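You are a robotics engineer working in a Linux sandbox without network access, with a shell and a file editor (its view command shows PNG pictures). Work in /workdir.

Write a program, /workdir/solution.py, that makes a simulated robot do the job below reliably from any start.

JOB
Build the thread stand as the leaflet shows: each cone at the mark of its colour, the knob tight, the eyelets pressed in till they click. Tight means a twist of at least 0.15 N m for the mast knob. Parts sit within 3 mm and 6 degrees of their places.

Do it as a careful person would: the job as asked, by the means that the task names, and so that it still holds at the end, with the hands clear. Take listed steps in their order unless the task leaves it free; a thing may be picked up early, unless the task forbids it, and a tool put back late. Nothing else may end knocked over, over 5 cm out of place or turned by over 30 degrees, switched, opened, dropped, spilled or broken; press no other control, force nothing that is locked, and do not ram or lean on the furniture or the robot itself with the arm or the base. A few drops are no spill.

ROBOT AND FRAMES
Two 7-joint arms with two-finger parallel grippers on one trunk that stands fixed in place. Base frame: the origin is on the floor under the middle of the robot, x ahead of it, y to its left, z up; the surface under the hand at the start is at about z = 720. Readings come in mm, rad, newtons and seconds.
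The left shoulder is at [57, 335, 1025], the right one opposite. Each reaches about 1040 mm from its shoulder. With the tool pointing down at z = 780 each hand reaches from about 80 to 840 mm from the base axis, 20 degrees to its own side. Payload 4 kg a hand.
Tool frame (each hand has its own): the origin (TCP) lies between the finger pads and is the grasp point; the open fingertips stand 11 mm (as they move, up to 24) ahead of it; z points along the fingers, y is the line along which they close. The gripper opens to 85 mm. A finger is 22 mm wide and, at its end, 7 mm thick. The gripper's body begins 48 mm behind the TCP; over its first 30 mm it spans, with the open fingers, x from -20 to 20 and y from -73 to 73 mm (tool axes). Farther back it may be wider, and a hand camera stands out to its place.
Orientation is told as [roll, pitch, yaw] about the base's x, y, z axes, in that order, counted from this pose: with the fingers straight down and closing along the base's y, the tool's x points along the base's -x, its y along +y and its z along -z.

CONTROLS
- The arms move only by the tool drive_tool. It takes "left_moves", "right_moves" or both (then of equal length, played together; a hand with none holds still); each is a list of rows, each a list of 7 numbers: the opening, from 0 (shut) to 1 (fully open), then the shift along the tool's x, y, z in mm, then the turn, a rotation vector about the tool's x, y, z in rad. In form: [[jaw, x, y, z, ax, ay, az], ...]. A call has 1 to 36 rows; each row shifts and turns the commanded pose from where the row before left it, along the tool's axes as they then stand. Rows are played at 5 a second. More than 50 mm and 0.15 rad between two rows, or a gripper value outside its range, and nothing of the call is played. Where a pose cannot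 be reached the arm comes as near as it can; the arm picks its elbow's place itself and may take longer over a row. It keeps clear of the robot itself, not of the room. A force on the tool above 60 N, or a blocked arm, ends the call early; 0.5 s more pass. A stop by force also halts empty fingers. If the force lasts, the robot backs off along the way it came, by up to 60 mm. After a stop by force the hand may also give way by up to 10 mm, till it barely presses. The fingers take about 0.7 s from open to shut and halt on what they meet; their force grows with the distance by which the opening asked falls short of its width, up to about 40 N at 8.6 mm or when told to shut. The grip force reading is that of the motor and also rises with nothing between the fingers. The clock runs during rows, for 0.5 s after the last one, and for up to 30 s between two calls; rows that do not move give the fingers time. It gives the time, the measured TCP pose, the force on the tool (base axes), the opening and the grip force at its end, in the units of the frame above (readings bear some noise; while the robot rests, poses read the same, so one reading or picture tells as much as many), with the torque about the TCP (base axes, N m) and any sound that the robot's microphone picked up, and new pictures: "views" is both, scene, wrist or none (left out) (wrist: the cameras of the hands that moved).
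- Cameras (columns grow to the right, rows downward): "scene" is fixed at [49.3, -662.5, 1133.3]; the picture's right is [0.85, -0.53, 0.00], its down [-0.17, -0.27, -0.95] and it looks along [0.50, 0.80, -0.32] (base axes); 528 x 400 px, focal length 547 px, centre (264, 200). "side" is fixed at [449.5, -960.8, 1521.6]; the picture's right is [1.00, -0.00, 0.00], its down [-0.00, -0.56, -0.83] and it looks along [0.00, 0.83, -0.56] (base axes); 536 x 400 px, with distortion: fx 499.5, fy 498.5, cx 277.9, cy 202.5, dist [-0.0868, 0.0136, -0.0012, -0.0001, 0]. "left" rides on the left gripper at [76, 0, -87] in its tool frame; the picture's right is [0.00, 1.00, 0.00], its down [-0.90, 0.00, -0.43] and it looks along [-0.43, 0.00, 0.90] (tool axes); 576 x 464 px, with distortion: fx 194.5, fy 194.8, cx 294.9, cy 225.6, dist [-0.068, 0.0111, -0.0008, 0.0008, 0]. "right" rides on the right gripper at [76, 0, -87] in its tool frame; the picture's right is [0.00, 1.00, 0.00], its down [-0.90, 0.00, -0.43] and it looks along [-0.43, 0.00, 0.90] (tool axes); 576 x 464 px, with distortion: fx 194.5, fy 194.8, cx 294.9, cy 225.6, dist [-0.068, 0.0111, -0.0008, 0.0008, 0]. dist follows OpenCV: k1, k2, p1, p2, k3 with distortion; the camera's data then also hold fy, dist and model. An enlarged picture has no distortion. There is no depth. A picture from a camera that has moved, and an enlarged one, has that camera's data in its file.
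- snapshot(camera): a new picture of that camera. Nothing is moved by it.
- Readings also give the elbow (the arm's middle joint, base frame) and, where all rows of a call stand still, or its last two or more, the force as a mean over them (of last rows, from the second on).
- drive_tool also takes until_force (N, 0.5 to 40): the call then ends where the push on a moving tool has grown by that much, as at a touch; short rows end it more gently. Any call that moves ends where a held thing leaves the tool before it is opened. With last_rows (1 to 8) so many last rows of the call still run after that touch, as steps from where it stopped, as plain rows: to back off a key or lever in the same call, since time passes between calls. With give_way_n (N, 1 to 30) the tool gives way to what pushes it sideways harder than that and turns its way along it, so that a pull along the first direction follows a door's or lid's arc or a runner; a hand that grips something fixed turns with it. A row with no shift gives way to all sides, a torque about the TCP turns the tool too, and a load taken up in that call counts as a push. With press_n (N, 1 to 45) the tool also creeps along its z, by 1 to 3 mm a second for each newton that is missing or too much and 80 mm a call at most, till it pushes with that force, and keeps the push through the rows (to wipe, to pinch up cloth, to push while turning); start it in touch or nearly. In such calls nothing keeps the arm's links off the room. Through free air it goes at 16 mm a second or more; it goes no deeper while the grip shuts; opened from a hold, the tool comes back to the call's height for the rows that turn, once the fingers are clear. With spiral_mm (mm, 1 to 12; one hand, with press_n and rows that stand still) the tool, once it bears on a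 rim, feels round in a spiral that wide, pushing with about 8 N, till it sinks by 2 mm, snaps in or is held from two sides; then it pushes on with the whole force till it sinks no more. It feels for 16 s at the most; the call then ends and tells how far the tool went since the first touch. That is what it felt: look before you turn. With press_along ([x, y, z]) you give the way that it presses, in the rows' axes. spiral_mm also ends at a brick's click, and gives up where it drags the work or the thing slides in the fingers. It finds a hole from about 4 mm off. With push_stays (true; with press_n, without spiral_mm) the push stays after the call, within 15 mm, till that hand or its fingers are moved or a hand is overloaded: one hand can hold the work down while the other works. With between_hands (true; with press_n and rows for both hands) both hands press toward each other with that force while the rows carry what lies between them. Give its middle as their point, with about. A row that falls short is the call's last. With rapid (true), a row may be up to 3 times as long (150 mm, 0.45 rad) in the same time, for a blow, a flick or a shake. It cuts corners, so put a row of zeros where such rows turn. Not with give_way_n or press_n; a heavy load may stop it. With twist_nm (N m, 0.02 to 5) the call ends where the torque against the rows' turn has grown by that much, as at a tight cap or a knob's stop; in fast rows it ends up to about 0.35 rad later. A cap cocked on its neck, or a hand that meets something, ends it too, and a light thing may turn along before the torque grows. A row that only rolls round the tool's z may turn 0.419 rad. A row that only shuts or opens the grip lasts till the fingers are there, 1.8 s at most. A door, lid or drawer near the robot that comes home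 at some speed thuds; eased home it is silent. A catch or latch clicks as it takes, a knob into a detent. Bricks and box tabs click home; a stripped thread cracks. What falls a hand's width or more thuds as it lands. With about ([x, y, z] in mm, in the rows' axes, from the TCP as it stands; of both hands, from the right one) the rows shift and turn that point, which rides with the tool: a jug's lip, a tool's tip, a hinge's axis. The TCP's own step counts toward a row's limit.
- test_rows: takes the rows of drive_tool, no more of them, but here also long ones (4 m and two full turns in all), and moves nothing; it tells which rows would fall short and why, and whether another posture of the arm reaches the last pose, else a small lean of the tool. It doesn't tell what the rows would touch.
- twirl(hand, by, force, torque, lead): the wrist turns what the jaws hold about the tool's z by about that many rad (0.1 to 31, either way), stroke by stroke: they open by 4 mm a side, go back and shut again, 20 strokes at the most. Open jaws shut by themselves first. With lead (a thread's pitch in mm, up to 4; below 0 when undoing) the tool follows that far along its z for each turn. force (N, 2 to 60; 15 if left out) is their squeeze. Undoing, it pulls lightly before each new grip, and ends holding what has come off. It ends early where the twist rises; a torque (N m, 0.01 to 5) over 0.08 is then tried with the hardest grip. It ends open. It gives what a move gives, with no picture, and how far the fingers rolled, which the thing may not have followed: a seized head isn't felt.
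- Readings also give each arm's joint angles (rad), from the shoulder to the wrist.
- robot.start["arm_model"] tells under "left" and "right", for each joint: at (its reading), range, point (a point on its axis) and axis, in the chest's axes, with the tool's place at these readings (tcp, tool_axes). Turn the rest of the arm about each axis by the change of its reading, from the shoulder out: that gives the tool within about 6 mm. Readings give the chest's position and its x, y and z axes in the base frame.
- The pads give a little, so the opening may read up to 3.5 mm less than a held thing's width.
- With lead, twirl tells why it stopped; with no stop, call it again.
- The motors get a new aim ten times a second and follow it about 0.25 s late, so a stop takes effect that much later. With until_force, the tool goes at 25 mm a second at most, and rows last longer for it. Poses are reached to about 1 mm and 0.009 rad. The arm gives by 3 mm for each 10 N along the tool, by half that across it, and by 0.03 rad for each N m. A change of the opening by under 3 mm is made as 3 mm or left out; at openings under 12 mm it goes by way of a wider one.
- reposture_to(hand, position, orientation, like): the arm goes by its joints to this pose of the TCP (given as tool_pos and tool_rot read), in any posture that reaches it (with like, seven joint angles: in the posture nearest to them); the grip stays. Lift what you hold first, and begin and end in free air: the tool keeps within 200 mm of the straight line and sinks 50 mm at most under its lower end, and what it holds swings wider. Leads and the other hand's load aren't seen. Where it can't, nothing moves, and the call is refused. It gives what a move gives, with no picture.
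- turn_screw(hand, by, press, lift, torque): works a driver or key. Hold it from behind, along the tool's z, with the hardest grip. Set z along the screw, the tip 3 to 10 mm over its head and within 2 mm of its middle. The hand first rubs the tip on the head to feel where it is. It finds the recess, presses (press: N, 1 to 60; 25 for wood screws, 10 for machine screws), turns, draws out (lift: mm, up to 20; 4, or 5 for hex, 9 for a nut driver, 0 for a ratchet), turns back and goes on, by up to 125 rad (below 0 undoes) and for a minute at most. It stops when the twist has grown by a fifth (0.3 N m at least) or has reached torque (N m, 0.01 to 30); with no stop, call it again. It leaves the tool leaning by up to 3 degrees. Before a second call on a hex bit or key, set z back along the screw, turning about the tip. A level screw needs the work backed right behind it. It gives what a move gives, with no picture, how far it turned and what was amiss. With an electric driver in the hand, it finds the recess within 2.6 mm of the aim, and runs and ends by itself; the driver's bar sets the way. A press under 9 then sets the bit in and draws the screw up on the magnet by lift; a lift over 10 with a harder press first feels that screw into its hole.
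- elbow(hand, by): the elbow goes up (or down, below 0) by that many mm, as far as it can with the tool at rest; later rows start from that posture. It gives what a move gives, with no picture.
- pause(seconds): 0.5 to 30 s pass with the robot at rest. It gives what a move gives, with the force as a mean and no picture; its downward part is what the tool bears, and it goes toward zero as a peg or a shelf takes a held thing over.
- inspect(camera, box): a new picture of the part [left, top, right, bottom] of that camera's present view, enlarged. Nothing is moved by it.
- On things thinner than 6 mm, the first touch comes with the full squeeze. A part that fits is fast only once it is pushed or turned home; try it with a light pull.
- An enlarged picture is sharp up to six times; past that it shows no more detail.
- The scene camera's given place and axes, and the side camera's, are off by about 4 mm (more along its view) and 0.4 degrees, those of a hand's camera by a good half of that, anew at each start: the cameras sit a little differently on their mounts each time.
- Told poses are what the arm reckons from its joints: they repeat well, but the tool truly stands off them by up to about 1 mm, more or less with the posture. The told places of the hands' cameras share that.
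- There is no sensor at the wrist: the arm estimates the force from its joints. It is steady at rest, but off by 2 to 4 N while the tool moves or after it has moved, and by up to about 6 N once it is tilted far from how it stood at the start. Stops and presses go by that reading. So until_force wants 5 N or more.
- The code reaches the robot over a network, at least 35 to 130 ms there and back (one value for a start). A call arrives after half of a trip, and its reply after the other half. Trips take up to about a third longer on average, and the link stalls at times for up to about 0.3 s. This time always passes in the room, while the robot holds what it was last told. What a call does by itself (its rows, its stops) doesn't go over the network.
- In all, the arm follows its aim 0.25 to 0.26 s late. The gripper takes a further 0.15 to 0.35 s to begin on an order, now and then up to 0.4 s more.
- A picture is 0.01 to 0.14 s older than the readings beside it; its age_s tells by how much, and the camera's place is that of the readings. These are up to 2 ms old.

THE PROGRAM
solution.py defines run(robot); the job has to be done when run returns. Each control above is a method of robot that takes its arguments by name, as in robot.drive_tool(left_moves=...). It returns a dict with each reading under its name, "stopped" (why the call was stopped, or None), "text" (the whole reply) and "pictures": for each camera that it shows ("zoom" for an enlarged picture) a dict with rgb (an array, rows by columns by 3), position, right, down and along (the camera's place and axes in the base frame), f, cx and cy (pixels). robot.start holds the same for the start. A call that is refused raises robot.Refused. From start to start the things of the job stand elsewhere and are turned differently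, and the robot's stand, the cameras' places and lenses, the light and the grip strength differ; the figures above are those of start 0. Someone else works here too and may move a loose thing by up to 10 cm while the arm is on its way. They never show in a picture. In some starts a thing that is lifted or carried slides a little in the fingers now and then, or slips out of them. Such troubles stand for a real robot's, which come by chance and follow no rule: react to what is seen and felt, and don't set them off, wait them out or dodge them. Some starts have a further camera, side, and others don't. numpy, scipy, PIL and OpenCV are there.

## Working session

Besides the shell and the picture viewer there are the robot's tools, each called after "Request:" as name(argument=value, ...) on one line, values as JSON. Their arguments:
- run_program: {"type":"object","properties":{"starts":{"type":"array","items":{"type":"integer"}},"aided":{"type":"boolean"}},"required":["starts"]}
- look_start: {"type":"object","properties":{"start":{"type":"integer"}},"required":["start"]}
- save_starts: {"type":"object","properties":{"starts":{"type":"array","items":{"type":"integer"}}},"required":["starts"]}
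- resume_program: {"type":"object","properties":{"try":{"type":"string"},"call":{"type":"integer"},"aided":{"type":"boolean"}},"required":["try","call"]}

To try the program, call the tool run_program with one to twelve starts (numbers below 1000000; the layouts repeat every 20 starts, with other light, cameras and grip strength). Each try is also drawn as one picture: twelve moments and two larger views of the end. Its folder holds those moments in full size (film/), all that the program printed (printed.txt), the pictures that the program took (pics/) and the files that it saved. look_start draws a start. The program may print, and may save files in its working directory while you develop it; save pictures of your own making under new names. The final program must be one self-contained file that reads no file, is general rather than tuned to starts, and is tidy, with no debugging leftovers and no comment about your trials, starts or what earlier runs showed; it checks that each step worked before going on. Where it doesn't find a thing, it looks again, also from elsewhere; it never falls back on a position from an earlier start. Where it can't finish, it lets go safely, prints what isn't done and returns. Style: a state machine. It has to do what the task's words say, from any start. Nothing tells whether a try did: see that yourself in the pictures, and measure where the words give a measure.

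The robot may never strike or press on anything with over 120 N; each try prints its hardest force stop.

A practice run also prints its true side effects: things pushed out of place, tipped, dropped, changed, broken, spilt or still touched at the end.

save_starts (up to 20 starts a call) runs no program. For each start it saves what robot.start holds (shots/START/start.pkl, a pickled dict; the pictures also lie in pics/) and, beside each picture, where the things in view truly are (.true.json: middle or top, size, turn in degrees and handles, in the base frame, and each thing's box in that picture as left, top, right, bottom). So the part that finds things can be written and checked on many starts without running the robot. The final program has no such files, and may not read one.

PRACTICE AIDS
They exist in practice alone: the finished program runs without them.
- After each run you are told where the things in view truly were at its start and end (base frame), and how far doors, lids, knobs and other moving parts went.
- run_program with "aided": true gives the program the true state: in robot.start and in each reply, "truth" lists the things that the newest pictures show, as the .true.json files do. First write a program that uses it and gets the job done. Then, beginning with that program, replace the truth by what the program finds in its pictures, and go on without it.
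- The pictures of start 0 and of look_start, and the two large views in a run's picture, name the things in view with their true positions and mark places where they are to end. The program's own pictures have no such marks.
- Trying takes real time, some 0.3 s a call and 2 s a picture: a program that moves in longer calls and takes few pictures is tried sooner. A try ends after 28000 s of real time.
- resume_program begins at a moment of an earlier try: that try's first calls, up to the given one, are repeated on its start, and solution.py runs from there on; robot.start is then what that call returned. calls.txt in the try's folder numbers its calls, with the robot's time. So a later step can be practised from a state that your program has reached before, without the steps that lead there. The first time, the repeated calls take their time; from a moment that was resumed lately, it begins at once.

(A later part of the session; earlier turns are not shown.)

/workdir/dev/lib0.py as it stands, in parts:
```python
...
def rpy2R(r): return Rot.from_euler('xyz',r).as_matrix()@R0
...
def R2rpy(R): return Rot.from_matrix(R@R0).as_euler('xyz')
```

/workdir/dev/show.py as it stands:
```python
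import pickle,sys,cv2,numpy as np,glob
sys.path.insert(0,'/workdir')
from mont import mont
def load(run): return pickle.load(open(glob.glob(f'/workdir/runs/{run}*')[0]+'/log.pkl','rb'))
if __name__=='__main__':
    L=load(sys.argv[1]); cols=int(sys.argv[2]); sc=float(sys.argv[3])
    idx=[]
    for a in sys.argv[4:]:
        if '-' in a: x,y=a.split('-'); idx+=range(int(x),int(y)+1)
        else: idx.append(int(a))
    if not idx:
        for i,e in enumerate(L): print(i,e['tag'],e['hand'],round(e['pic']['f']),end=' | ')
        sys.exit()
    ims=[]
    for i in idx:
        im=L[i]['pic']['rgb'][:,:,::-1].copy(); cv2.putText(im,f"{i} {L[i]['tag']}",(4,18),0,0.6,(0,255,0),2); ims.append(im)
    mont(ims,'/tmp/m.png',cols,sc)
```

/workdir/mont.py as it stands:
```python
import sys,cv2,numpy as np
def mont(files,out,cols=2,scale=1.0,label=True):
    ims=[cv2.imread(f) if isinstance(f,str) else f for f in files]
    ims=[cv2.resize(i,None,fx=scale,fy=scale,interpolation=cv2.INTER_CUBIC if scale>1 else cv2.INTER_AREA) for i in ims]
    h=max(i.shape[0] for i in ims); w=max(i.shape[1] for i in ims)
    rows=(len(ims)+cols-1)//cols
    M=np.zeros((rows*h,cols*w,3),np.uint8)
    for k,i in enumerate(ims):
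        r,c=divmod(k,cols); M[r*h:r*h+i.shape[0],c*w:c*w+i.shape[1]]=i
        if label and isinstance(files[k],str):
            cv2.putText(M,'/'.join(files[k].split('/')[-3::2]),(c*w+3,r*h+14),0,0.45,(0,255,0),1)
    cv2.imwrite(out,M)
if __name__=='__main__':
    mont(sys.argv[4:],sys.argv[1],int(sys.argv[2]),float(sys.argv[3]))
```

```bash
cd /workdir; d=$(ls -d runs/* | tail -1); cut -c1-200 $d/printed.txt | head -64
```

```text
like [-0.5   0.08 -0.3   1.82  0.03  1.25  2.11] 2.5690802943559234e-13
['time_s: 3.7', 'left_tool_pos: [379.9, 399.9, 1035.0]'] [ 379.9  399.9 1035. ]
   q [-0.426, 0.077, -0.222, 1.82, 0.017, 1.244, 2.121] [86.1, 348.0, 1444.2]
like [-0.45  0.18 -0.3   1.71  0.05  1.26  2.06] 4.3124127620793645e-13
['time_s: 17.3', 'left_tool_pos: [380.2, 399.9, 1034.9]'] [ 420.  -400.2 1035.1]
   q [-0.445, 0.176, -0.298, 1.709, 0.054, 1.267, 2.058] [123.1, -366.1, 1439.0]
right go [ 480.  -74. 1000.] err [ 0.  -0.7 -0.2] [-0.0012  0.0026  0.0001] 20.4
   q [0.194, 0.541, -0.585, 1.375, 0.298, 1.316, 2.004] [270.9, -295.1, 1387.0]
      later [ 0.  -0.7 -0.1] [-0.0012  0.0026  0.0001]
right go [480. -74. 860.] err [ 0.1 -0.3  0.5] [-0.004 -0.002  0.003] 22.8
   q [0.18, 0.716, -0.604, 1.602, 0.471, 0.974, 2.206] [329.9, -286.8, 1344.9]
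      later [-0.1 -0.8  0.8] [-0.004 -0.002  0.002]
right go [480. -74. 860.] err [ 0.6 -0.6  0.3] [-0.0028 -0.0028  0.0014] 25.8
   q [0.293, 0.668, -0.405, 1.607, 0.314, 0.929, 1.55] [310.2, -261.1, 1356.0]
      later [ 0.3 -1.2  0.1] [-0.0028 -0.0028  0.0014]
right go [480. -74. 860.] err [ 0.4 -0.1  0.3] [-0.     -0.002  -0.0022] 29.5
   q [0.429, 0.637, -0.182, 1.616, 0.138, 0.901, 0.908] [289.0, -231.0, 1364.1]
      later [ 0.4 -0.3  0.2] [-0.     -0.002  -0.0022]
right go [450. -74. 900.] err [0.5 0.5 0. ] [0.     0.     0.0022] 32.6
   q [0.583, 0.522, 0.009, 1.66, -0.005, 0.96, 0.215] [238.1, -219.0, 1390.0]
      later [0.3 0.4 0.2] [0.     0.     0.0002]
right go [420. -74. 900.] err [ 0.1  0.4 -0.2] [ 0.006   0.002  -0.0016] 35.5
   q [0.75, 0.473, 0.197, 1.754, -0.117, 0.923, -0.504] [205.1, -202.8, 1398.9]
      later [ 0.3  0.4 -0.2] [0.003  0.002  0.0016]
right go [500. -74. 940.] err [ 0.2  0.  -0.9] [ 0.002  -0.     -0.0022] 39.7
   q [0.422, 0.571, -0.168, 1.44, 0.098, 1.138, 0.967] [268.9, -241.8, 1379.0]
      later [ 0.3  0.  -0.6] [ 0.      0.     -0.0022]
right go [480. -74. 900.] err [ 0.2 -0.3  0.3] [ 0.0016 -0.003   0.0028] 43.1
   q [0.12, 0.735, -0.527, 1.407, 0.124, 1.201, 2.019] [339.2, -303.1, 1339.0]
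      later [ 0.3 -0.2  0.1] [ 0.0003 -0.0034 -0.0009]
right go [520. -74. 900.] err [ 0.7  0.4 -0.4] [-0.0023 -0.0001 -0.0029] 45.9
   q [0.464, 0.607, -0.291, 1.58, 0.517, 0.949, 1.62] [276.1, -227.9, 1371.0]
      later [ 0.4  0.6 -0.4] [-0.0028 -0.0009 -0.0009]
right go [550. -74. 880.] err [ 0.5  0.5 -0.5] [ 0.003 -0.004  0.002] 48.9
   q [0.199, 0.785, -0.524, 1.346, 0.405, 1.112, 2.37] [350.9, -277.9, 1325.0]
      later [ 0.7  0.3 -0.2] [ 0.003 -0.006  0.   ]
right go [ 510. -144.  880.] err [ 0.5  0.5 -0.2] [-0.002 -0.002 -0.   ] 51.2
   q [0.051, 0.661, -0.552, 1.599, 0.396, 0.993, 2.416] [316.0, -323.0, 1358.9]
      later [ 0.4  0.6 -0.5] [-0.003  0.     0.   ]
right go [510.  -4. 880.] err [ 0.1  0.5 -0.2] [-0.007  0.     0.   ] 53.8
   q [0.351, 0.799, -0.531, 1.319, 0.415, 1.136, 2.217] [343.0, -232.9, 1321.0]
      later [-0.2  0.6 -0.3] [-0.003  0.     0.   ]
right go [ 540. -174.  880.] err [ 0.6  0.2 -0.2] [ 0.0051 -0.0028 -0.0018] 57.2
   q [0.143, 0.642, -0.271, 1.545, 0.188, 0.977, 1.625] [308.8, -299.9, 1363.0]
      later [ 0.4  0.5 -0.5] [ 0.0037 -0.0025  0.0012]
right go [ 480.  -74. 1000.] err [ 0.1  0.5 -0.4] [-0.0051 -0.0024  0.0051] 60.0
   q [0.246, 0.524, -0.501, 1.377, 0.257, 1.306, 2.04] [263.1, -284.8, 1390.9]
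      later [ 0.4  0.2 -0.9] [-0.0035 -0.0009  0.0021]
right go [ 250.    0. 1000.] err [-0.6 -0.8 -1. ] [-0.0045 -0.0037  0.0021] 63.0
   q [0.557, 0.283, -0.63, 1.745, 0.185, 1.175, 1.553] [160.1, -275.0, 1430.0]
      later [ 0.5 -0.5 -0.8] [-0.0044 -0.0005  0.0021]
right go [ 250. -330. 1000.] err [ 0.5 -0.1 -0.7] [0.0025 0.0037 0.0032] 66.5
   q [-0.031, -0.232, -0.016, 2.213, -0.005, 1.162, 2.117] [-36.9, -332.0, 1434.0]
      later [ 0.6  0.  -0.7] [-0.0003  0.0045  0.0052]
right go [ 720. -400. 1000.] err [ 1.   1.2 -0.8] [-0.0003  0.0045  0.0052] 70.8
   q [-0.096, 1.016, 0.059, 0.354, -0.051, 1.777, 2.217] [416.0, -368.9, 1246.0]
      later [ 0.8  1.5 -0.6] [-0.0003  0.0045  0.0052]
right go [ 380. -400. 1030.] err [ 0.3  0.9 -0.7] [ 0.0005 -0.0073  0.0017] 74.5
   q [-0.143, 0.068, 0.082, 1.847, -0.007, 1.222, 2.149] [88.0, -339.1, 1444.9]
      later [ 0.6  1.  -0.6] [-0.0012 -0.0026  0.0037]
left go [ 480.  -74. 1000.] err [-0.2 -1.  -0.9] [ 0.0031  0.0032 -0.0001] 78.7
   q [0.517, 0.775, -0.599, 0.967, 0.405, 1.504, 1.792] [317.0, 192.1, 1328.1]
      later [ 0.   0.  -0.3] [-0.0007  0.0019  0.0019]
left go [480. -74. 860.] err [-0.3 -0.1 -0.5] [ 0.003  0.002 -0.004] 81.1
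```

```bash
cd /workdir/dev; python3 - <<'E'
from lib0 import *
np.set_printoptions(suppress=True,linewidth=200,precision=4)
for s in range(0,20,2):
    d=pickle.load(open(f'../shots/{s}/start.pkl','rb'))
    for h in('left','right'):
        p=d['pictures'][h]; R=rpy2R(d[h+'_tool_rot']); m=d['arm_model'][h]
        print(s,h,np.round(R.T@(p['position']-d[h+'_tool_pos']),1),R.T@p['along'],R.T@p['right'],p['f'],p['cx'],p['cy'],p['rgb'].mean(axis=(0,1)).round())
E
```

```text
0 left [ 75.8   0.4 -86. ] [-0.4301  0.      0.9029] [0.0008 1.     0.0003] 194.5 294.9 225.6 [120. 108.  94.]
0 right [ 76.3   0.7 -86.7] [-0.4305  0.      0.9026] [-0.0006  1.     -0.0003] 194.5 294.9 225.6 [127. 113.  96.]
2 left [ 75.6  -0.5 -86.1] [-0.4304 -0.0002  0.9026] [0.0005 1.     0.0004] 194.5 294.9 225.6 [130. 120. 104.]
2 right [ 74.8  -0.6 -86.5] [-0.43    0.0005  0.9029] [0.001 1.    0.   ] 194.5 294.9 225.6 [141. 128. 110.]
4 left [ 76.3  -0.5 -86.3] [-0.4319  0.0006  0.9019] [0.0015 1.     0.    ] 194.5 294.9 225.6 [132. 122. 104.]
4 right [ 75.9  -0.7 -86.8] [-0.4312  0.0004  0.9023] [ 0.001  1.    -0.   ] 194.5 294.9 225.6 [117. 104.  88.]
6 left [ 75.7   0.6 -86.4] [-0.4302 -0.0007  0.9027] [0.0009 1.     0.0011] 194.5 294.9 225.6 [120. 109.  94.]
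6 right [ 76.    0.7 -86.5] [-0.4304 -0.0016  0.9027] [-0.      1.      0.0018] 194.5 294.9 225.6 [131. 118. 104.]
8 left [ 76.4  -0.2 -86.3] [-0.4299  0.0006  0.9028] [-0.0003  1.     -0.0009] 194.5 294.9 225.6 [109.  93.  79.]
8 right [ 76.2  -0.4 -86.6] [-0.4294  0.0004  0.9032] [-0.0017  1.     -0.0012] 194.5 294.9 225.6 [103.  88.  77.]
10 left [ 75.9  -0.7 -86. ] [-0.4322 -0.0013  0.9018] [0.0006 1.     0.0017] 194.5 294.9 225.6 [93. 88. 80.]
10 right [ 75.3  -0.6 -86.7] [-0.432   0.0004  0.9018] [0.001 1.    0.   ] 194.5 294.9 225.6 [100.  97.  87.]
12 left [ 75.4   0.3 -86.1] [-0.431  -0.0005  0.9023] [-0.      1.      0.0006] 194.5 294.9 225.6 [112.  99.  84.]
12 right [ 75.7   1.  -86.9] [-0.4309 -0.0012  0.9025] [-0.0011  1.      0.0007] 194.5 294.9 225.6 [111.  95.  81.]
14 left [ 74.9  -0.  -86.1] [-0.4295 -0.001   0.9031] [-0.0004  1.      0.0009] 194.5 294.9 225.6 [98. 92. 76.]
14 right [ 74.7   0.8 -86.5] [-0.43   -0.0005  0.9029] [-0.0006  1.      0.0002] 194.5 294.9 225.6 [92. 88. 72.]
16 left [ 75.5   0.3 -86. ] [-0.4321 -0.0005  0.9018] [0.0007 1.     0.0009] 194.5 294.9 225.6 [109.  98.  91.]
16 right [ 75.7   0.8 -86.7] [-0.431  -0.0008  0.9024] [-0.0003  1.      0.0007] 194.5 294.9 225.6 [114. 104.  94.]
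18 left [ 75.1   0.3 -86.2] [-0.4304  0.001   0.9027] [ 0.001   1.     -0.0006] 194.5 294.9 225.6 [118. 108.  94.]
18 right [ 75.3   0.6 -86.8] [-0.429   0.0008  0.9033] [ 0.0012  1.     -0.0004] 194.5 294.9 225.6 [111. 100.  87.]
```

```bash
cd /workdir/dev; python3 - <<'E'
from lib0 import *
from show import load
np.set_printoptions(suppress=True,linewidth=200,precision=4)
for run in('005','003'):
  for e in load(run)[::2 if run=='005' else 3]:
    h=e['hand']
    if h=='scene': continue
    p=e['pic']; t,R=e['pose'][h]
    print(h,t,np.round(R2rpy(R),2),np.round(R.T@(p['position']-t),1),'world',np.round(p['position']-t-R@[75.6,0,-86.4],1),R.T@p['along'],R.T@p['right'])
E
```

```text
right [479.9 -74.8 860.8] [-0. -0.  0.] [ 74.9  -0.6 -86.3] world [ 0.7 -0.6 -0. ] [-0.4306 -0.0002  0.9026] [-0.0005  1.     -0.0001]
right [480.3 -75.2 860.1] [ 0.   -0.   -0.78] [ 75.    0.4 -86.8] world [ 0.7 -0.1  0.4] [-0.4301 -0.      0.9028] [0.0004 1.     0.0002]
right [480.4 -74.3 860.2] [ 0.    0.   -1.57] [ 75.5   0.4 -86.4] world [ 0.4 -0.1  0. ] [-0.43    0.0001  0.9028] [0.0018 1.     0.0007]
right [450.3 -73.6 900.2] [ 0.    0.   -2.36] [ 75.9   0.9 -86.6] world [ 0.9 -0.5  0.2] [-0.4307  0.0003  0.9025] [0.0009 1.     0.0001]
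right [420.3 -73.6 899.8] [-0.   -0.   -3.14] [ 76.1   0.5 -86.7] world [ 0.5 -0.5  0.3] [-0.4298 -0.0003  0.903 ] [0.0014 1.     0.001 ]
right [500.3 -74.  939.4] [ 0.    0.   -1.57] [ 75.7   0.6 -86.6] world [0.6 0.1 0.2] [-0.4304  0.0007  0.9026] [ 0.0013  1.     -0.0001]
right [480.3 -74.2 900.1] [ 0.    0.26 -0.52] [ 74.9  -0.1 -86.6] world [ 0.6 -0.4  0. ] [-0.43   -0.0001  0.9028] [0.0004 0.9999 0.0001]
right [520.4 -73.4 899.6] [-0.   -0.26 -0.52] [ 74.8  -0.4 -86.5] world [ 0.4 -0.7  0.3] [-0.43    0.0003  0.9028] [ 0.0003  1.     -0.0002]
right [550.7 -73.7 879.8] [ 0.   -0.01  0.  ] [ 75.   -0.6 -86.7] world [ 0.6 -0.6  0.3] [-0.4298  0.0007  0.9029] [ 0.0006  1.     -0.0005]
right [ 510.4 -143.4  879.5] [-0.  0.  0.] [ 74.9  -0.5 -86.5] world [ 0.7 -0.5  0.1] [-0.4296  0.      0.903 ] [ 0.0002  1.     -0.    ]
right [509.8  -3.4 879.7] [-0.  0.  0.] [ 74.5  -0.4 -86.5] world [ 1.1 -0.4  0.1] [-0.43   -0.0001  0.9028] [0.0002 1.     0.0002]
right [ 540.4 -173.5  879.5] [ 0.    0.   -1.05] [ 74.8   0.2 -86.6] world [ 0.6 -0.6  0.1] [-0.4308 -0.0005  0.9024] [0.0015 1.     0.0012]
left [480.1 -74.4 859.9] [ 0.  0. -0.] [ 75.6  -0.9 -86.2] world [ 0.  -0.9 -0.2] [-0.4296  0.0011  0.903 ] [ 0.0013  1.     -0.0005]
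left [480.4 -74.4 859.5] [0.   0.   0.78] [ 76.   -0.4 -86.3] world [ 0.1 -0.6 -0.1] [-0.4298 -0.0003  0.903 ] [0.0004 1.0001 0.0006]
left [480. -74. 860.] [-0.    0.    1.57] [ 76.1   0.  -86.3] world [-0.  -0.5 -0.1] [-0.429  -0.0001  0.9033] [-0.0001  1.     -0.    ]
left [450.2 -73.9 899.9] [ 0.   -0.    2.36] [ 76.3   0.2 -86.2] world [ 0.4 -0.6 -0.2] [-0.43    0.0009  0.9029] [ 0.0009  1.     -0.0006]
left [420.1 -74.3 900.2] [0.   0.   3.14] [ 75.9   0.4 -86.1] world [ 0.3 -0.4 -0.3] [-0.4304  0.0005  0.9027] [ 0.0005  1.     -0.0003]
left [499.9 -74.  939.5] [-0.    0.    1.57] [ 76.2  -0.5 -86. ] world [ 0.5 -0.6 -0.4] [-0.4303  0.0007  0.9027] [ 0.0007  1.     -0.0003]
left [480.1 -74.3 900.1] [0.   0.26 0.52] [ 75.4  -0.6 -86. ] world [ 0.4 -0.4 -0.4] [-0.4295 -0.0002  0.903 ] [-0.0004  1.      0.0001]
left [520.4 -74.2 899.9] [-0.   -0.26  0.53] [ 75.9  -0.6 -86.2] world [ 0.1 -0.7 -0.3] [-0.4296  0.0007  0.903 ] [ 0.0007  1.     -0.0003]
left [550.2 -74.5 879.7] [-0.  0.  0.] [ 75.5  -0.4 -86.3] world [ 0.1 -0.4 -0.1] [-0.4303 -0.0006  0.9027] [-0.0008  1.      0.0003]
left [ 510.2 -144.1  880.1] [-0.  0.  0.] [ 75.6  -0.5 -85.9] world [ 0.  -0.5 -0.5] [-0.4302 -0.0002  0.9028] [0.0004 1.     0.0004]
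left [510.4  -4.4 880. ] [-0.  0.  0.] [ 75.6  -0.6 -86.2] world [ 0.  -0.6 -0.2] [-0.4297 -0.0001  0.903 ] [0.0003 1.     0.0003]
left [ 539.9 -174.2  879.7] [-0.01  0.    1.05] [ 76.   -0.5 -86.3] world [ 0.2 -0.6 -0.1] [-0.4297  0.0004  0.9029] [ 0.0005  1.     -0.0001]
right [478.9 -74.7 960.1] [ 0.  0. -0.] [ 75.2  -0.6 -86.5] world [ 0.4 -0.6  0.1] [-0.4299  0.0002  0.9029] [0.0011 1.     0.0003]
right [469.5 -72.9 850.3] [ 0.   -0.    0.01] [ 74.5  -0.4 -86.6] world [ 1.1 -0.4  0.2] [-0.4292 -0.0009  0.9033] [0.0001 1.     0.0011]
right [ 469.7 -174.5  850.4] [0. 0. 0.] [ 75.   -0.2 -86.4] world [ 0.6 -0.2  0. ] [-0.4299 -0.003   0.9028] [0.     1.     0.0033]
right [ 469.7 -174.5  850.4] [0. 0. 0.] [ 75.1   0.  -86.2] world [ 0.5  0.  -0.2] [-0.4299 -0.0046  0.9029] [-0.0004  1.      0.0049]
right [470.6  10.9 848. ] [-0.01  0.   -0.  ] [ 75.1  -0.7 -86.4] world [ 0.5 -0.7  0.1] [-0.4306  0.001   0.9026] [-0.0005  1.     -0.0014]
right [470.6  10.9 848. ] [-0.01  0.   -0.  ] [ 75.3  -0.6 -86.5] world [ 0.3 -0.6  0.2] [-0.4307  0.0021  0.9024] [-0.      1.     -0.0023]
right [420.5 -82.5 789.2] [-0.  0.  0.] [ 75.1  -0.5 -86.8] world [ 0.5 -0.5  0.4] [-0.4312  0.0001  0.9022] [0.0007 1.     0.0002]
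right [ 420.1 -280.1  829.7] [-0.  0.  0.] [ 75.1  -0.8 -85.7] world [ 0.5 -0.8 -0.7] [-0.4318  0.0002  0.9021] [0.0006 1.     0.0001]
right [ 420.1 -280.1  829.7] [-0.  0.  0.] [ 75.3  -0.8 -85.7] world [ 0.3 -0.8 -0.7] [-0.4329  0.0003  0.9015] [ 0.0001  1.     -0.0003]
right [ 500.5 -300.3  909.3] [-0.  0.  0.] [ 75.2   0.  -86.5] world [0.4 0.  0.1] [-0.4326 -0.0009  0.9016] [0.0002 1.     0.001 ]
left [350.3 178.4 780.3] [0. 0. 0.] [ 75.4  -0.7 -86.3] world [ 0.2 -0.7 -0.1] [-0.431  -0.0004  0.9023] [0.0001 1.     0.0005]
```

```bash
cd /workdir/dev; cat > ortho.py <<'E'
from lib0 import *
from show import load
from mont import mont
def proj(p,P):
    A=np.array([p['right'],p['down'],p['along']]); v=(P-p['position'])@A.T; x=v[...,:2]/v[...,2:]
    if 'dist' in p:
        k1,k2,p1,p2,_=p['dist']; r2=(x**2).sum(-1,keepdims=True); x=x*(1+k1*r2+k2*r2*r2)
    return x*[p['f'],p.get('fy',p['f'])]+[p['cx'],p['cy']]
def back(p,uv,z):
    A=np.array([p['right'],p['down'],p['along']]); d=np.array([(uv[0]-p['cx'])/p['f'],(uv[1]-p['cy'])/p['f'],1])@A
    return p['position']+d*(z-p['position'][2])/d[2]
if __name__=='__main__':
    L=load('003'); p=L[2]['pic']; np.set_printoptions(suppress=True,precision=1)
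    for z in(730,732):
      print([back(p,(u-576,v),z)[:2] for u,v in[(638,108),(1090,99),(1054,282),(682,118),(750,137),(828,115),(896,135),(976,112),(1044,132),(729,190),(864,187),(1002,185)]])
    print([back(p,(u-576,v),804)[:2] for u,v in[(676,258),(862,254),(1050,252)]])
    p=L[3]['pic']
    for z in (765,770): print([back(p,(u-1152,v),z)[:2] for u,v in[(1380,214),(1509,212),(1508,311),(1386,312),(1407,237),(1485,236),(1485,292),(1409,293)]])
    print([back(p,(u-1152,v),732)[:2] for u,v in[(1390,96),(1502,95),(1152,198),(1727,190)]])
    p=L[17]['pic']
    print([back(p,(u/.8,v/.8),732)[:2] for u,v in[(16,96),(446,102),(30,157),(430,163),(53,127),(94,128),(189,129),(230,131),(367,132),(406,132),(204,161),(256,162)]])
    print([back(p,(u/.8,v/.8),740)[:2] for u,v in[(205,231),(254,232),(205,276),(251,277),(228,254)]])
E
python3 ortho.py
```

```text
[array([ 440.9, -193.7]), array([434.6,  41.9]), array([551.4,  47.9]), array([ 446. , -171.7]), array([ 456.1, -137. ]), array([443.8, -94.4]), array([454.4, -58. ]), array([441.7, -16.4]), array([452.2,  21.6]), array([ 487.6, -152.9]), array([485.2, -75.2]), array([483.4,   3.7])]
[array([ 440.4, -192.5]), array([434.2,  40.8]), array([549.9,  46.8]), array([ 445.5, -170.8]), array([ 455.5, -136.4]), array([443.4, -94.2]), array([453.9, -58.2]), array([441.3, -17. ]), array([451.7,  20.6]), array([ 486.7, -152.1]), array([484.3, -75.2]), array([482.5,   3. ])]
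[array([ 484.4, -150.2]), array([482. , -75.5]), array([480.6,  -0.4])]
[array([532.3, -86.5]), array([531.6, -61.9]), array([556.2, -61.4]), array([556.7, -85.8]), array([537.7, -81.4]), array([537.4, -66.4]), array([551.4, -66.1]), array([551.7, -81.1])]
[array([528.3, -86.1]), array([527.6, -62.3]), array([551.5, -61.8]), array([551.9, -85.4]), array([533.6, -81.2]), array([533.3, -66.6]), array([546.8, -66.3]), array([547.1, -80.9])]
[array([527.1, -86.1]), array([526.7, -62. ]), array([ 554.5, -140.1]), array([551.5, -10.9])]
[array([ 324.2, -171.1]), array([326.3,   5.8]), array([ 346.9, -171.9]), array([349.3,   5.8]), array([ 335.3, -158.7]), array([ 335.7, -141.3]), array([ 336. , -100.7]), array([336.8, -83.2]), array([337.1, -24.6]), array([337.1,  -7.9]), array([348.5, -94.8]), array([348.9, -71.6])]
[array([377.9, -94.7]), array([378.3, -72. ]), array([400.3, -95.5]), array([400.8, -72.7]), array([389. , -84.1])]
```

```bash
cd /workdir/dev; cat > p1_geom.py <<'E'
"""Builds the thread stand: pads, holders, cones, masts, guide arm, knob and eyelets.

Lengths are in mm, angles in rad, forces in N; places are in the robot's base frame
unless a name says otherwise.
"""
import itertools
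import re

import cv2
import numpy as np
from scipy import ndimage
from scipy.spatial.transform import Rotation

TABLE = 720.0
UP = np.array([0.0, 0.0, 1.0])
TOOL_DOWN = np.diag([-1.0, 1.0, -1.0])
SIDE = {"left": 1, "right": -1}
deg = np.radians


class Trouble(Exception):
    """A step did not work; it may work when it is tried again."""


class GiveUp(Exception):
    """The job cannot be carried on."""


# ---------------------------------------------------------------- poses

def turn(vector):
    """The matrix of a rotation vector."""
    return cv2.Rodrigues(np.asarray(vector, float))[0]


def turn_vector(matrix):
    return Rotation.from_matrix(matrix).as_rotvec()


def wrap(angle, period=2 * np.pi):
    return (angle + period / 2) % period - period / 2


def vec(x, y, z=0.0):
    return np.array([x, y, z], float)


def heading(angle):
    return vec(np.cos(angle), np.sin(angle))


class Pose:
    """A place p and axes R (as columns)."""

    def __init__(self, p=(0, 0, 0), R=None):
        self.p = np.array(p, float)
        self.R = np.eye(3) if R is None else np.array(R, float)

    @staticmethod
    def upright(p, yaw=0.0):
        return Pose(p, turn(UP * yaw))

    @staticmethod
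    def tool(p, yaw):
        """A tool that points straight down."""
        return Pose(p, turn(UP * yaw) @ TOOL_DOWN)

    def __call__(self, points):
        return np.asarray(points, float) @ self.R.T + self.p

    def __matmul__(self, other):
        return Pose(self(other.p), self.R @ other.R)

    def inverse(self):
        return Pose(-self.R.T @ self.p, self.R.T)

    def moved(self, shift):
        return Pose(self.p + shift, self.R)

    def raised(self, height):
        return self.moved(UP * height)

    def nudged(self, change):
        """Shifted by change[:3] and turned by change[3:], both in the outer axes."""
        return Pose(self.p + change[:3], turn(change[3:]) @ self.R)

    @property
    def yaw(self):
        return float(np.arctan2(-self.R[0, 1], self.R[1, 1]))

    @property
    def tilt(self):
        return float(np.arccos(np.clip(abs(self.R[2, 2]), 0, 1)))

E
cat > p3_vision.py <<'E'
# ---------------------------------------------------------------- pictures and model fits

class View:
    """A picture from a hand's camera, with the camera's pose when it was taken."""

    def __init__(self, picture, lens):
        self.rgb = np.asarray(picture["rgb"], np.float32)
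        axes = np.array([picture["right"], picture["down"], picture["along"]], float).T
        self.told = Pose(picture["position"], Rotation.from_matrix(axes).as_matrix())
        self.lens = lens
        self.f = np.array([picture["f"], picture.get("fy", picture["f"])], float)
        self.centre = np.array([picture["cx"], picture["cy"]], float)
        self.dist = picture.get("dist")
        self.size = np.array(self.rgb.shape[1::-1])
        self.hand_shape = []
        self._smooth = {}

    @property
    def camera(self):
        return self.told @ self.lens.error

    @property
    def tool(self):
        return self.told @ self.lens.mount.inverse()

    def project(self, points, camera=None):
        camera = camera or self.camera
        local = (np.asarray(points, float) - camera.p) @ camera.R
        flat = np.clip(local[..., :2] / np.maximum(local[..., 2:], 1.0), -4, 4)
        if self.dist is not None:
            k1, k2, p1, p2 = self.dist[:4]
            x, y = flat[..., 0], flat[..., 1]
            r2 = x * x + y * y
            gain = 1 + k1 * r2 + k2 * r2 * r2
            flat = np.stack([x * gain + 2 * p1 * x * y + p2 * (r2 + 2 * x * x),
                             y * gain + 2 * p2 * x * y + p1 * (r2 + 2 * y * y)], -1)
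        return flat * self.f + self.centre - 0.5

    def scale(self, point):
        """Pixels per mm at a point."""
        camera = self.camera
        return self.f[0] / max((point - camera.p) @ camera.R[:, 2], 20.0)

    def inside(self, pixels, margin=3):
        return np.all((pixels >= margin) & (pixels < self.size - 1 - margin), axis=-1)

    def read(self, pixels, blur=0.0):
        """The colours at a two-dimensional array of pixel places."""
        blur = round(blur * 2) / 2
        if blur not in self._smooth:
            self._smooth[blur] = cv2.GaussianBlur(self.rgb, (0, 0), blur) if blur else self.rgb
        return cv2.remap(self._smooth[blur], pixels.astype(np.float32), None, cv2.INTER_LINEAR,
                         borderMode=cv2.BORDER_REPLICATE)

    def mask(self, solids, grow=0):
        """True where one of the convex solids (their corners) shows in the picture."""
        mask = np.zeros(self.rgb.shape[:2], np.uint8)
        camera = self.camera
        for corners in solids:
            corners = corners[(corners - camera.p) @ camera.R[:, 2] > 5]
            if len(corners) > 2:
                hull = cv2.convexHull(np.round(self.project(corners)).astype(np.int32))
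                cv2.fillConvexPoly(mask, hull, 1)
        if grow:
            mask = cv2.dilate(mask, np.ones((2 * grow + 1, 2 * grow + 1), np.uint8))
        return mask > 0


class Lens:
    """A hand camera's told mount in the tool's axes, and how far its true pose is off that."""

    def __init__(self, mount):
        self.mount = mount
        self.error = Pose()


class Edges:
    """Points along a model's outline as one view shows it, with their outward normals."""

    def __init__(self, view, model, pose, hidden):
        self.view = view
        eye = pose.inverse()(view.camera.p)
        pieces = [p for p in model if p.facing is None or p.facing @ (eye - p.corners[0]) > 0]
        flat = [view.project(pose(p.corners)).astype(np.float32) for p in pieces]
        rings = [cv2.convexHull(f, clockwise=False, returnPoints=False)[:, 0] for f in flat]
        rows = []
        for index, (piece, pixels, ring) in enumerate(zip(pieces, flat, rings)):
            if not piece.weight or len(ring) < 3:
                continue
            following = np.roll(ring, -1)
            sides = (pixels[following] - pixels[ring]).astype(float)
            length = np.linalg.norm(sides, axis=1) + 1e-9
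            ends = np.cumsum(length)
            count = int(np.clip(ends[-1] / 4, 16, 140))
            along = (np.arange(count) + 0.5) * ends[-1] / count
            k = np.minimum(np.searchsorted(ends, along), len(ring) - 1)
            share = ((along - ends[k] + length[k]) / length[k])[:, None]
            points = piece.corners[ring[k]] * (1 - share) + piece.corners[following[k]] * share
            normals = sides[k][:, ::-1] * [1, -1] / length[k][:, None]
            at = view.project(pose(points))
            keep = view.inside(at)
            cell = np.clip(at, 0, view.size - 1).astype(int)
            keep &= ~hidden[cell[:, 1], cell[:, 0]]
            for other, (cover, corners, outline) in enumerate(zip(pieces, flat, rings)):
                if other != index and cover.layer >= piece.layer and cover.solid:
                    keep &= ~within(corners[outline], at + normals * 0.7)
            rows.append((points[keep], normals[keep], np.tile(piece.shade, (keep.sum(), 1)),
                         np.full(keep.sum(), piece.weight)))
        empty = (np.zeros((0, 3)), np.zeros((0, 2)), np.zeros((0, 3)), np.zeros(0))
        self.points, self.normals, self.shades, self.weights = map(np.concatenate, zip(empty, *rows))

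    def contrast(self, pixels, blur):
        """How clearly the expected edge shows at pixels (points x places x 2), and the colour step."""
        half = self.normals[:, None] * max(0.8, blur)
        inner, outer = self.view.read(pixels - half, blur), self.view.read(pixels + half, blur)
        change = inner - outer
        signed = np.any(self.shades != 0, axis=1)[:, None]
        step = np.where(signed, np.einsum("ijk,ik->ij", change, self.shades),
                        np.sqrt((change ** 2).mean(-1)))
        return step / ((inner + outer).mean(-1) / 2 + 40), step

    def seek(self, pose, reach):
        """Where the picture's edges lie, within reach (pixels) along each normal."""
        start = self.view.project(pose(self.points))
        blur = float(np.clip(reach / 5, 1.0, 3.0))
        offsets = np.linspace(-reach, reach, 2 * int(min(reach * 2, 20)) + 1)
        clear, step = self.contrast(start[:, None] + offsets[:, None] * self.normals[:, None], blur)
        middle = step[:, 1:-1]
        peak = (middle >= step[:, :-2]) & (middle > step[:, 2:])
        merit = np.sqrt(np.maximum(clear[:, 1:-1], 0)) * np.exp(-(offsets[1:-1] / reach) ** 2) * peak
        best = merit.argmax(1) + 1
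        row = np.arange(len(best))
        before, top, after = (step[row, best + k] for k in (-1, 0, 1))
        fine = np.clip(0.5 * (after - before) / np.maximum(2 * top - before - after, 1e-6), -1, 1)
        self.offsets = offsets[best] + fine * (offsets[1] - offsets[0])
        self.found = start + self.offsets[:, None] * self.normals
        self.trust = np.clip((clear[row, best] - 0.01) / 0.05, 0, 1) * peak[row, best - 1]

    def misfit(self, pose, camera=None):
        return ((self.view.project(pose(self.points), camera) - self.found) * self.normals).sum(1)


def within(polygon, pixels):
    """Which pixels lie in a convex polygon, as cv2.convexHull orders it."""
    sides = np.roll(polygon, -1, 0) - polygon
    away = pixels[:, None] - polygon
    return np.all(sides[:, 0] * away[..., 1] - sides[:, 1] * away[..., 0] >= 0, axis=1)


def slide_to_match(view, model, pose, hidden, radius, axes=np.eye(3)[:2]):
    """The best match of the outline when it is slid along two axes: score and pose."""
    edges = Edges(view, model, pose, hidden)
    if len(edges.points) < 10:
        return 0.0, pose
    middle = pose(edges.points.mean(0))
    step = max(radius / 14, 1.0 / view.scale(middle))
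    line = np.arange(-np.ceil(radius / step), np.ceil(radius / step) + 1) * step
    shifts = np.stack(np.meshgrid(line, line), -1).reshape(-1, 2) @ axes
    pixels = view.project(pose(edges.points)[:, None] + shifts)
    clear = edges.contrast(pixels, float(np.clip(step * view.scale(middle) * 0.7, 1, 4)))[0]
    score = edges.weights @ np.tanh(clear / 0.12) / edges.weights.sum()
    return float(score.max()), pose.moved(shifts[score.argmax()])


def fit(views, model, pose, spread, reach=3.0, solids=()):
    """Fits a model's pose to the edges in the views.

    spread is how far the pose may be expected to be off: three shifts and three turns, in
    the base's axes, or a matrix whose rows are such changes. Gives the pose and the share
    of the outline that the pictures bear out.
    """
    spread = np.asarray(spread, float)
    ways = np.diag(spread)[spread > 0] if spread.ndim == 1 else spread
    hidden = [v.mask(list(solids) + v.hand_shape, 2) for v in views]
    first, amount, support = pose, np.zeros(len(ways)), 0.0
    for span in list(np.geomspace(max(reach, 0.8), 0.8, 4)) + [0.8]:
        sets = [Edges(v, model, pose, h) for v, h in zip(views, hidden)]
        sets = [e for e in sets if len(e.points) >= 8]
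        if not sets:
            return first, 0.0
        limits = []
        for edges in sets:
            pixels = max(span * edges.view.scale(pose(edges.points.mean(0))), 2.5)
            edges.seek(pose, pixels)
            limits.append(np.full(len(edges.points), pixels))
        limit = np.concatenate(limits)
        trust = np.concatenate([e.trust for e in sets])
        weight = np.concatenate([e.weights for e in sets])

        def misfit(values):
            return np.concatenate([e.misfit(first.nudged(values @ ways)) for e in sets])

        for _ in range(3):
            miss = misfit(amount)
            slope = np.array([(misfit(amount + d) - miss) / 0.01 for d in np.eye(len(ways)) * 0.01]).T
            share = 0.25 * weight * trust / (1 + (miss / (0.25 * limit)) ** 2) / np.maximum(limit / 4, 1) ** 2
            normal = slope.T @ (slope * share[:, None]) + np.eye(len(ways))
            amount = amount - np.linalg.solve(normal, slope.T @ (share * miss) + amount)
        pose = first.nudged(amount @ ways)
        support = float(weight @ (trust * (np.abs(misfit(amount)) < 0.5 * limit)) / weight.sum())
    return pose, support


E
cat > p2_pieces.py <<'E'
# ---------------------------------------------------------------- the parts' shapes

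ANY = (0, 0, 0)
LIGHT = (0.33, 0.33, 0.33)
DARK = (-0.33, -0.33, -0.33)
HUES = {"red": (0.6, -0.6, 0.0), "yellow": (0.3, 0.3, -0.6), "blue": (-0.6, 0.0, 0.6),
        "green": (-0.6, 0.6, 0.0)}


class Piece:
    """A convex piece of a model. shade is the way its colour differs from what is around it.

    A solid hides the outlines of pieces in its own or a lower layer; a flat piece shows
    only from above. A piece of weight 0 just hides.
    """

    def __init__(self, corners, shade=ANY, layer=0, weight=1.0):
        self.corners = np.asarray(corners, float)
        self.solid = np.ptp(self.corners[:, 2]) > 0
        self.facing = None if self.solid else UP
        self.shade, self.layer, self.weight = shade, layer, weight


def circle(radius, z, x=0.0, y=0.0, count=48):
    angles = np.linspace(0, 2 * np.pi, count, endpoint=False)
    return np.column_stack([x + radius * np.cos(angles), y + radius * np.sin(angles), np.full(count, z)])


def oblong(depth, width, z, x=0.0, y=0.0, corner=0.0):
    signs = ((1, 1), (-1, 1), (-1, -1), (1, -1))
    return np.vstack([circle(corner, z, x + a * (depth / 2 - corner), y + b * (width / 2 - corner),
                             16 if corner else 1) for a, b in signs])


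def drum(radius, low, high, top_radius=None, x=0.0, y=0.0):
    return np.vstack([circle(radius, low, x, y), circle(top_radius or radius, high, x, y)])


def block(depth, width, low, high, x=0.0, y=0.0):
    return np.vstack([oblong(depth, width, low, x, y), oblong(depth, width, high, x, y)])


E
cat > tools.py <<'E'
import sys,pickle,glob,json
sys.path.insert(0,'/workdir')
from mont import mont
for _f in ['p1_geom','p2_pieces','p2_models','p3_vision']:
    try: exec(open(f'/workdir/dev/{_f}.py').read())
    except FileNotFoundError: pass
np.set_printoptions(suppress=True,linewidth=200,precision=3)
def load(run): return pickle.load(open(glob.glob(f'/workdir/runs/{run}*')[0]+'/log.pkl','rb'))
MOUNT=Pose([75.6,0,-86.4],np.array([[0,1,0],[-.9028,0,-.43],[-.43,0,.9028]]).T)
def draw(view,items,solids=(),zoom=1):
    im=np.ascontiguousarray(view.rgb[:,:,::-1]).astype(np.uint8)
    if zoom!=1: im=cv2.resize(im,None,fx=zoom,fy=zoom,interpolation=cv2.INTER_CUBIC)
    hid=view.mask(list(solids)+view.hand_shape,2)
    for model,pose in items:
        e=Edges(view,model,pose,hid)
        for u in (view.project(pose(e.points))+.5)*zoom-.5:
            cv2.circle(im,tuple(np.round(u*16).astype(int)),9,(255,0,255),-1,cv2.LINE_AA,4)
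    return im
def bundle(views,build,dims,free,pose,lenses,spans=(3,2,1.2,.8,.8),pose_ways=(0,1,2,5),per_view=0.,verbose=True):
    """joint fit of pose, lens errors, dims (offline)"""
    from scipy.optimize import least_squares
    dims=dict(dims); told0=[v.told for v in views]; off=np.zeros((len(views),6))
    for span in spans:
        model=build(dims); sets=[]
        for v in views:
            e=Edges(v,model,pose,v.mask(v.hand_shape,2)); 
            if len(e.points)<8: e.dP=np.zeros((0,3,len(free))); e.found=np.zeros((0,2)); e.trust=np.zeros(0); e.lim=1; sets.append(e); continue
            e.lim=max(span*v.scale(pose(e.points.mean(0))),2.5); e.seek(pose,e.lim)
            allc=np.vstack([p.corners for p in model]); e.dP=np.zeros((len(e.points),3,len(free)))
            # derivative of sample points wrt dims: by the two nearest-collinear corners
            idx=[]
            for P in e.points:
                best=None; o=0
                for pc in model:
                    C=pc.corners; n=len(C)
                    if pc.weight and np.all(P>=C.min(0)-1e-6) and np.all(P<=C.max(0)+1e-6):
                        d=np.linalg.norm(C-P,axis=1); U=(C-P)/(d[:,None]+1e-12); G=U@U.T+1e-9*(d[:,None]+d[None]); i,j=np.unravel_index(G.argmin(),G.shape)
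                        if best is None or G[i,j]<best[0]: best=(G[i,j],o+i,o+j,d[i]/(d[i]+d[j]))
                    o+=n
                idx.append(best[1:])
            idx=np.array(idx); I,J,S=idx[:,0].astype(int),idx[:,1].astype(int),idx[:,2:]
            for k,name in enumerate(free):
                d2=dict(dims); d2[name]+=.01; D=(np.vstack([p.corners for p in build(d2)])-allc)/.01
                e.dP[:,:,k]=D[I]*(1-S)+D[J]*S
            sets.append(e)
        npw=len(pose_ways); err0=[l.error for l in lenses]; sc=np.array([1,1,1,.002,.002,.002])
        def unpack(x):
            ch=np.zeros(6); ch[list(pose_ways)]=x[:npw]*sc[list(pose_ways)]; k=npw
            errs=[e0.nudged(x[k+6*i:k+6*i+6]*sc) for i,e0 in enumerate(err0)]; k+=6*len(lenses)
            dd=x[k:k+len(free)]; k+=len(free)
            o=off+(x[k:].reshape(-1,6)*sc if per_view else 0)
            return pose.nudged(ch),errs,dd,o
        def f(x,raw=False):
            P,errs,dd,o=unpack(x); out=[]
            for e,t0,oo in zip(sets,told0,o):
                er=errs[lenses.index(e.view.lens)] if e.view.lens in lenses else e.view.lens.error
                m=((e.view.project(P(e.points+e.dP@dd),t0.nudged(oo)@er)-e.found)*e.normals).sum(1)
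                out.append(m[e.trust>.5] if raw else m*np.sqrt(e.trust*e.weights)/(e.lim*.25))
            if raw: return out
            if per_view: out.append((o/sc/[per_view,per_view,per_view,.15,.15,.15]).ravel()*1.)
            for er in errs: out.append(np.r_[er.p/2,turn_vector(er.R)/.004]*.5)
            out.append(dd*.05)
            return np.concatenate(out)
        n=npw+6*len(lenses)+len(free)+(6*len(views) if per_view else 0)
        r=least_squares(f,np.zeros(n),loss='cauchy',max_nfev=8)
        raw=f(r.x,True)
        pose,errs,dd,off=unpack(r.x)
        for l,e in zip(lenses,errs): l.error=e
        for k,name in enumerate(free): dims[name]+=dd[k]
        for v,t0,oo in zip(views,told0,off): v.told=t0.nudged(oo)
    if verbose:
        print('pose',pose.p,np.degrees(pose.yaw),'med px',np.array([np.median(np.abs(m)) if len(m) else 0 for m in raw]).round(2))
        for l in lenses: print(' lens',l.error.p,np.degrees(turn_vector(l.error.R)))
        print({k:round(float(dims[k]),2) for k in free})
        if per_view: print(off[:,:3].round(2).T)
    return pose,dims
E
cat > c1.py <<'E'
from tools import *
L=load('005')
D=dict(mx=-46.,mz=732.-720,md=11.,mw=37.,mp=76.,sx=44.,sz=48.,sw=24.,spx=-12.,pp=75.,pz=84.,tr=1.6,pr=3.)
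def build(d):
    m=[Piece(oblong(d['md'],d['mw'],d['mz'],d['mx'],k*d['mp'],2.5),HUES[c]) for k,c in((1,'blue'),(0,'red'),(-1,'yellow'))]
    m+=[Piece(oblong(d['sw'],d['sw'],d['sz'],d['sx']),ANY,layer=1)]
    m+=[Piece(np.vstack([circle(d['pr'],14,d['spx'],k*d['pp']),circle(d['pr'],d['pz']-2.5,d['spx'],k*d['pp']),circle(1.5,d['pz'],d['spx'],k*d['pp'])]),ANY,layer=2) for k in(1,0,-1)]
    return m
lens={h:Lens(MOUNT) for h in('left','right')}
V=[View(e['pic'],lens[e['hand']]) for e in L]
pose=Pose.upright([495,-74,720],deg(2))
sel=V[0:24]
pose,D=bundle(sel[::2],build,D,['mx','md','mw','mp'],pose,[lens['right']],spans=(5,3,2,1))
pose,D=bundle(sel,build,D,['md','mw','mp','sx','sz','sw','spx','pp','pz','pr'],pose,[lens['right']],spans=(3,2,1,.8),per_view=.3)
mont([draw(V[i],[(build(D),pose)]) for i in(0,1,4,5,8,23)],'/tmp/m.png',3,1)
pose2,D2=bundle(V[24::2],build,D,[],pose,[lens['left']],spans=(5,3,2,1))
pose2,D2=bundle(V[24:],build,D,['md','mw','mp','sx','sz','sw','spx','pp','pz','pr'],pose2,[lens['left']],spans=(2,1,.8),per_view=.3)
pickle.dump({h:(l.error.p,l.error.R) for h,l in lens.items()},open('lens2.pkl','wb'))
E
time python3 c1.py
```

```text
pose [496.429 -75.074 723.218] 1.5965021728621371 med px [0.27 0.66 0.22 0.25 0.56 0.33 0.56 0.51 0.5  0.33 0.5  0.48]
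 lens [ 0.697  1.15  -3.251] [ 0.017 -0.133 -0.089]
{'mx': -48.82, 'md': 11.44, 'mw': 34.91, 'mp': 77.78}
pose [496.335 -74.936 722.473] 1.618235684947948 med px [0.14 0.11 0.14 0.08 0.16 0.08 0.11 0.11 0.14 0.08 0.12 0.06 0.15 0.11 0.18 0.09 0.17 0.08 0.16 0.08 0.19 0.06 0.11 0.11]
 lens [ 0.478  0.336 -3.746] [-0.169 -0.068 -0.07 ]
{'md': 11.51, 'mw': 35.02, 'mp': 78.0, 'sx': 42.25, 'sz': 51.81, 'sw': 24.1, 'spx': -11.78, 'pp': 77.94, 'pz': 82.05, 'pr': 2.96}
[[-0.08  0.09 -0.05 -0.04  0.02  0.03 -0.07 -0.08  0.17  0.18 -0.01  0.04  0.05  0.08  0.19  0.15 -0.09 -0.06  0.07 -0.08 -0.13 -0.15 -0.09 -0.04]
 [ 0.11  0.21 -0.24 -0.18 -0.06  0.01 -0.32  0.18  0.11  0.08 -0.2  -0.1  -0.04 -0.01  0.17  0.23  0.    0.04 -0.02 -0.15 -0.09  0.09  0.06 -0.03]
 [ 0.01  0.05 -0.16  0.13 -0.03  0.08 -0.05  0.01 -0.33  0.15 -0.06  0.16 -0.07  0.18 -0.21  0.1  -0.33  0.08 -0.25  0.19  0.02  0.19 -0.22 -0.02]]
pose [496.229 -74.563 722.029] 1.6317898338288357 med px [0.34 0.27 0.3  0.22 0.2  0.27 0.32 0.31 0.33 0.39 0.33 0.25]
 lens [ 0.987  1.641 -1.022] [-0.152  0.115  0.035]
{}
pose [496.275 -74.531 721.66 ] 1.6534199250011898 med px [0.12 0.11 0.12 0.08 0.16 0.08 0.08 0.07 0.1  0.04 0.11 0.07 0.12 0.1  0.14 0.08 0.11 0.07 0.15 0.09 0.14 0.07 0.14 0.15]
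 lens [ 1.     1.562 -0.856] [-0.16   0.115  0.009]
{'md': 11.85, 'mw': 35.34, 'mp': 78.05, 'sx': 42.18, 'sz': 52.0, 'sw': 24.05, 'spx': -11.82, 'pp': 77.93, 'pz': 82.28, 'pr': 2.98}
[[-0.05  0.07 -0.06 -0.03  0.15  0.08  0.   -0.06  0.04  0.03 -0.03 -0.03  0.01  0.04 -0.12 -0.1  -0.11 -0.09  0.05  0.07  0.07  0.16  0.03 -1.09]
 [ 0.15  0.17  0.06  0.07  0.04  0.05  0.06  0.06 -0.03 -0.03 -0.06 -0.09 -0.09 -0.05  0.07  0.05 -0.01  0.04 -0.18 -0.14 -0.1  -0.06  0.01  0.01]
 [ 0.09 -0.05 -0.08  0.06 -0.04  0.06 -0.14  0.   -0.22 -0.06 -0.14  0.08  0.11  0.16  0.04  0.11 -0.13 -0.06  0.05  0.04  0.01 -0.07 -0.03  0.48]]
real	0m30.637s
user	0m40.415s
sys	0m0.997s
```

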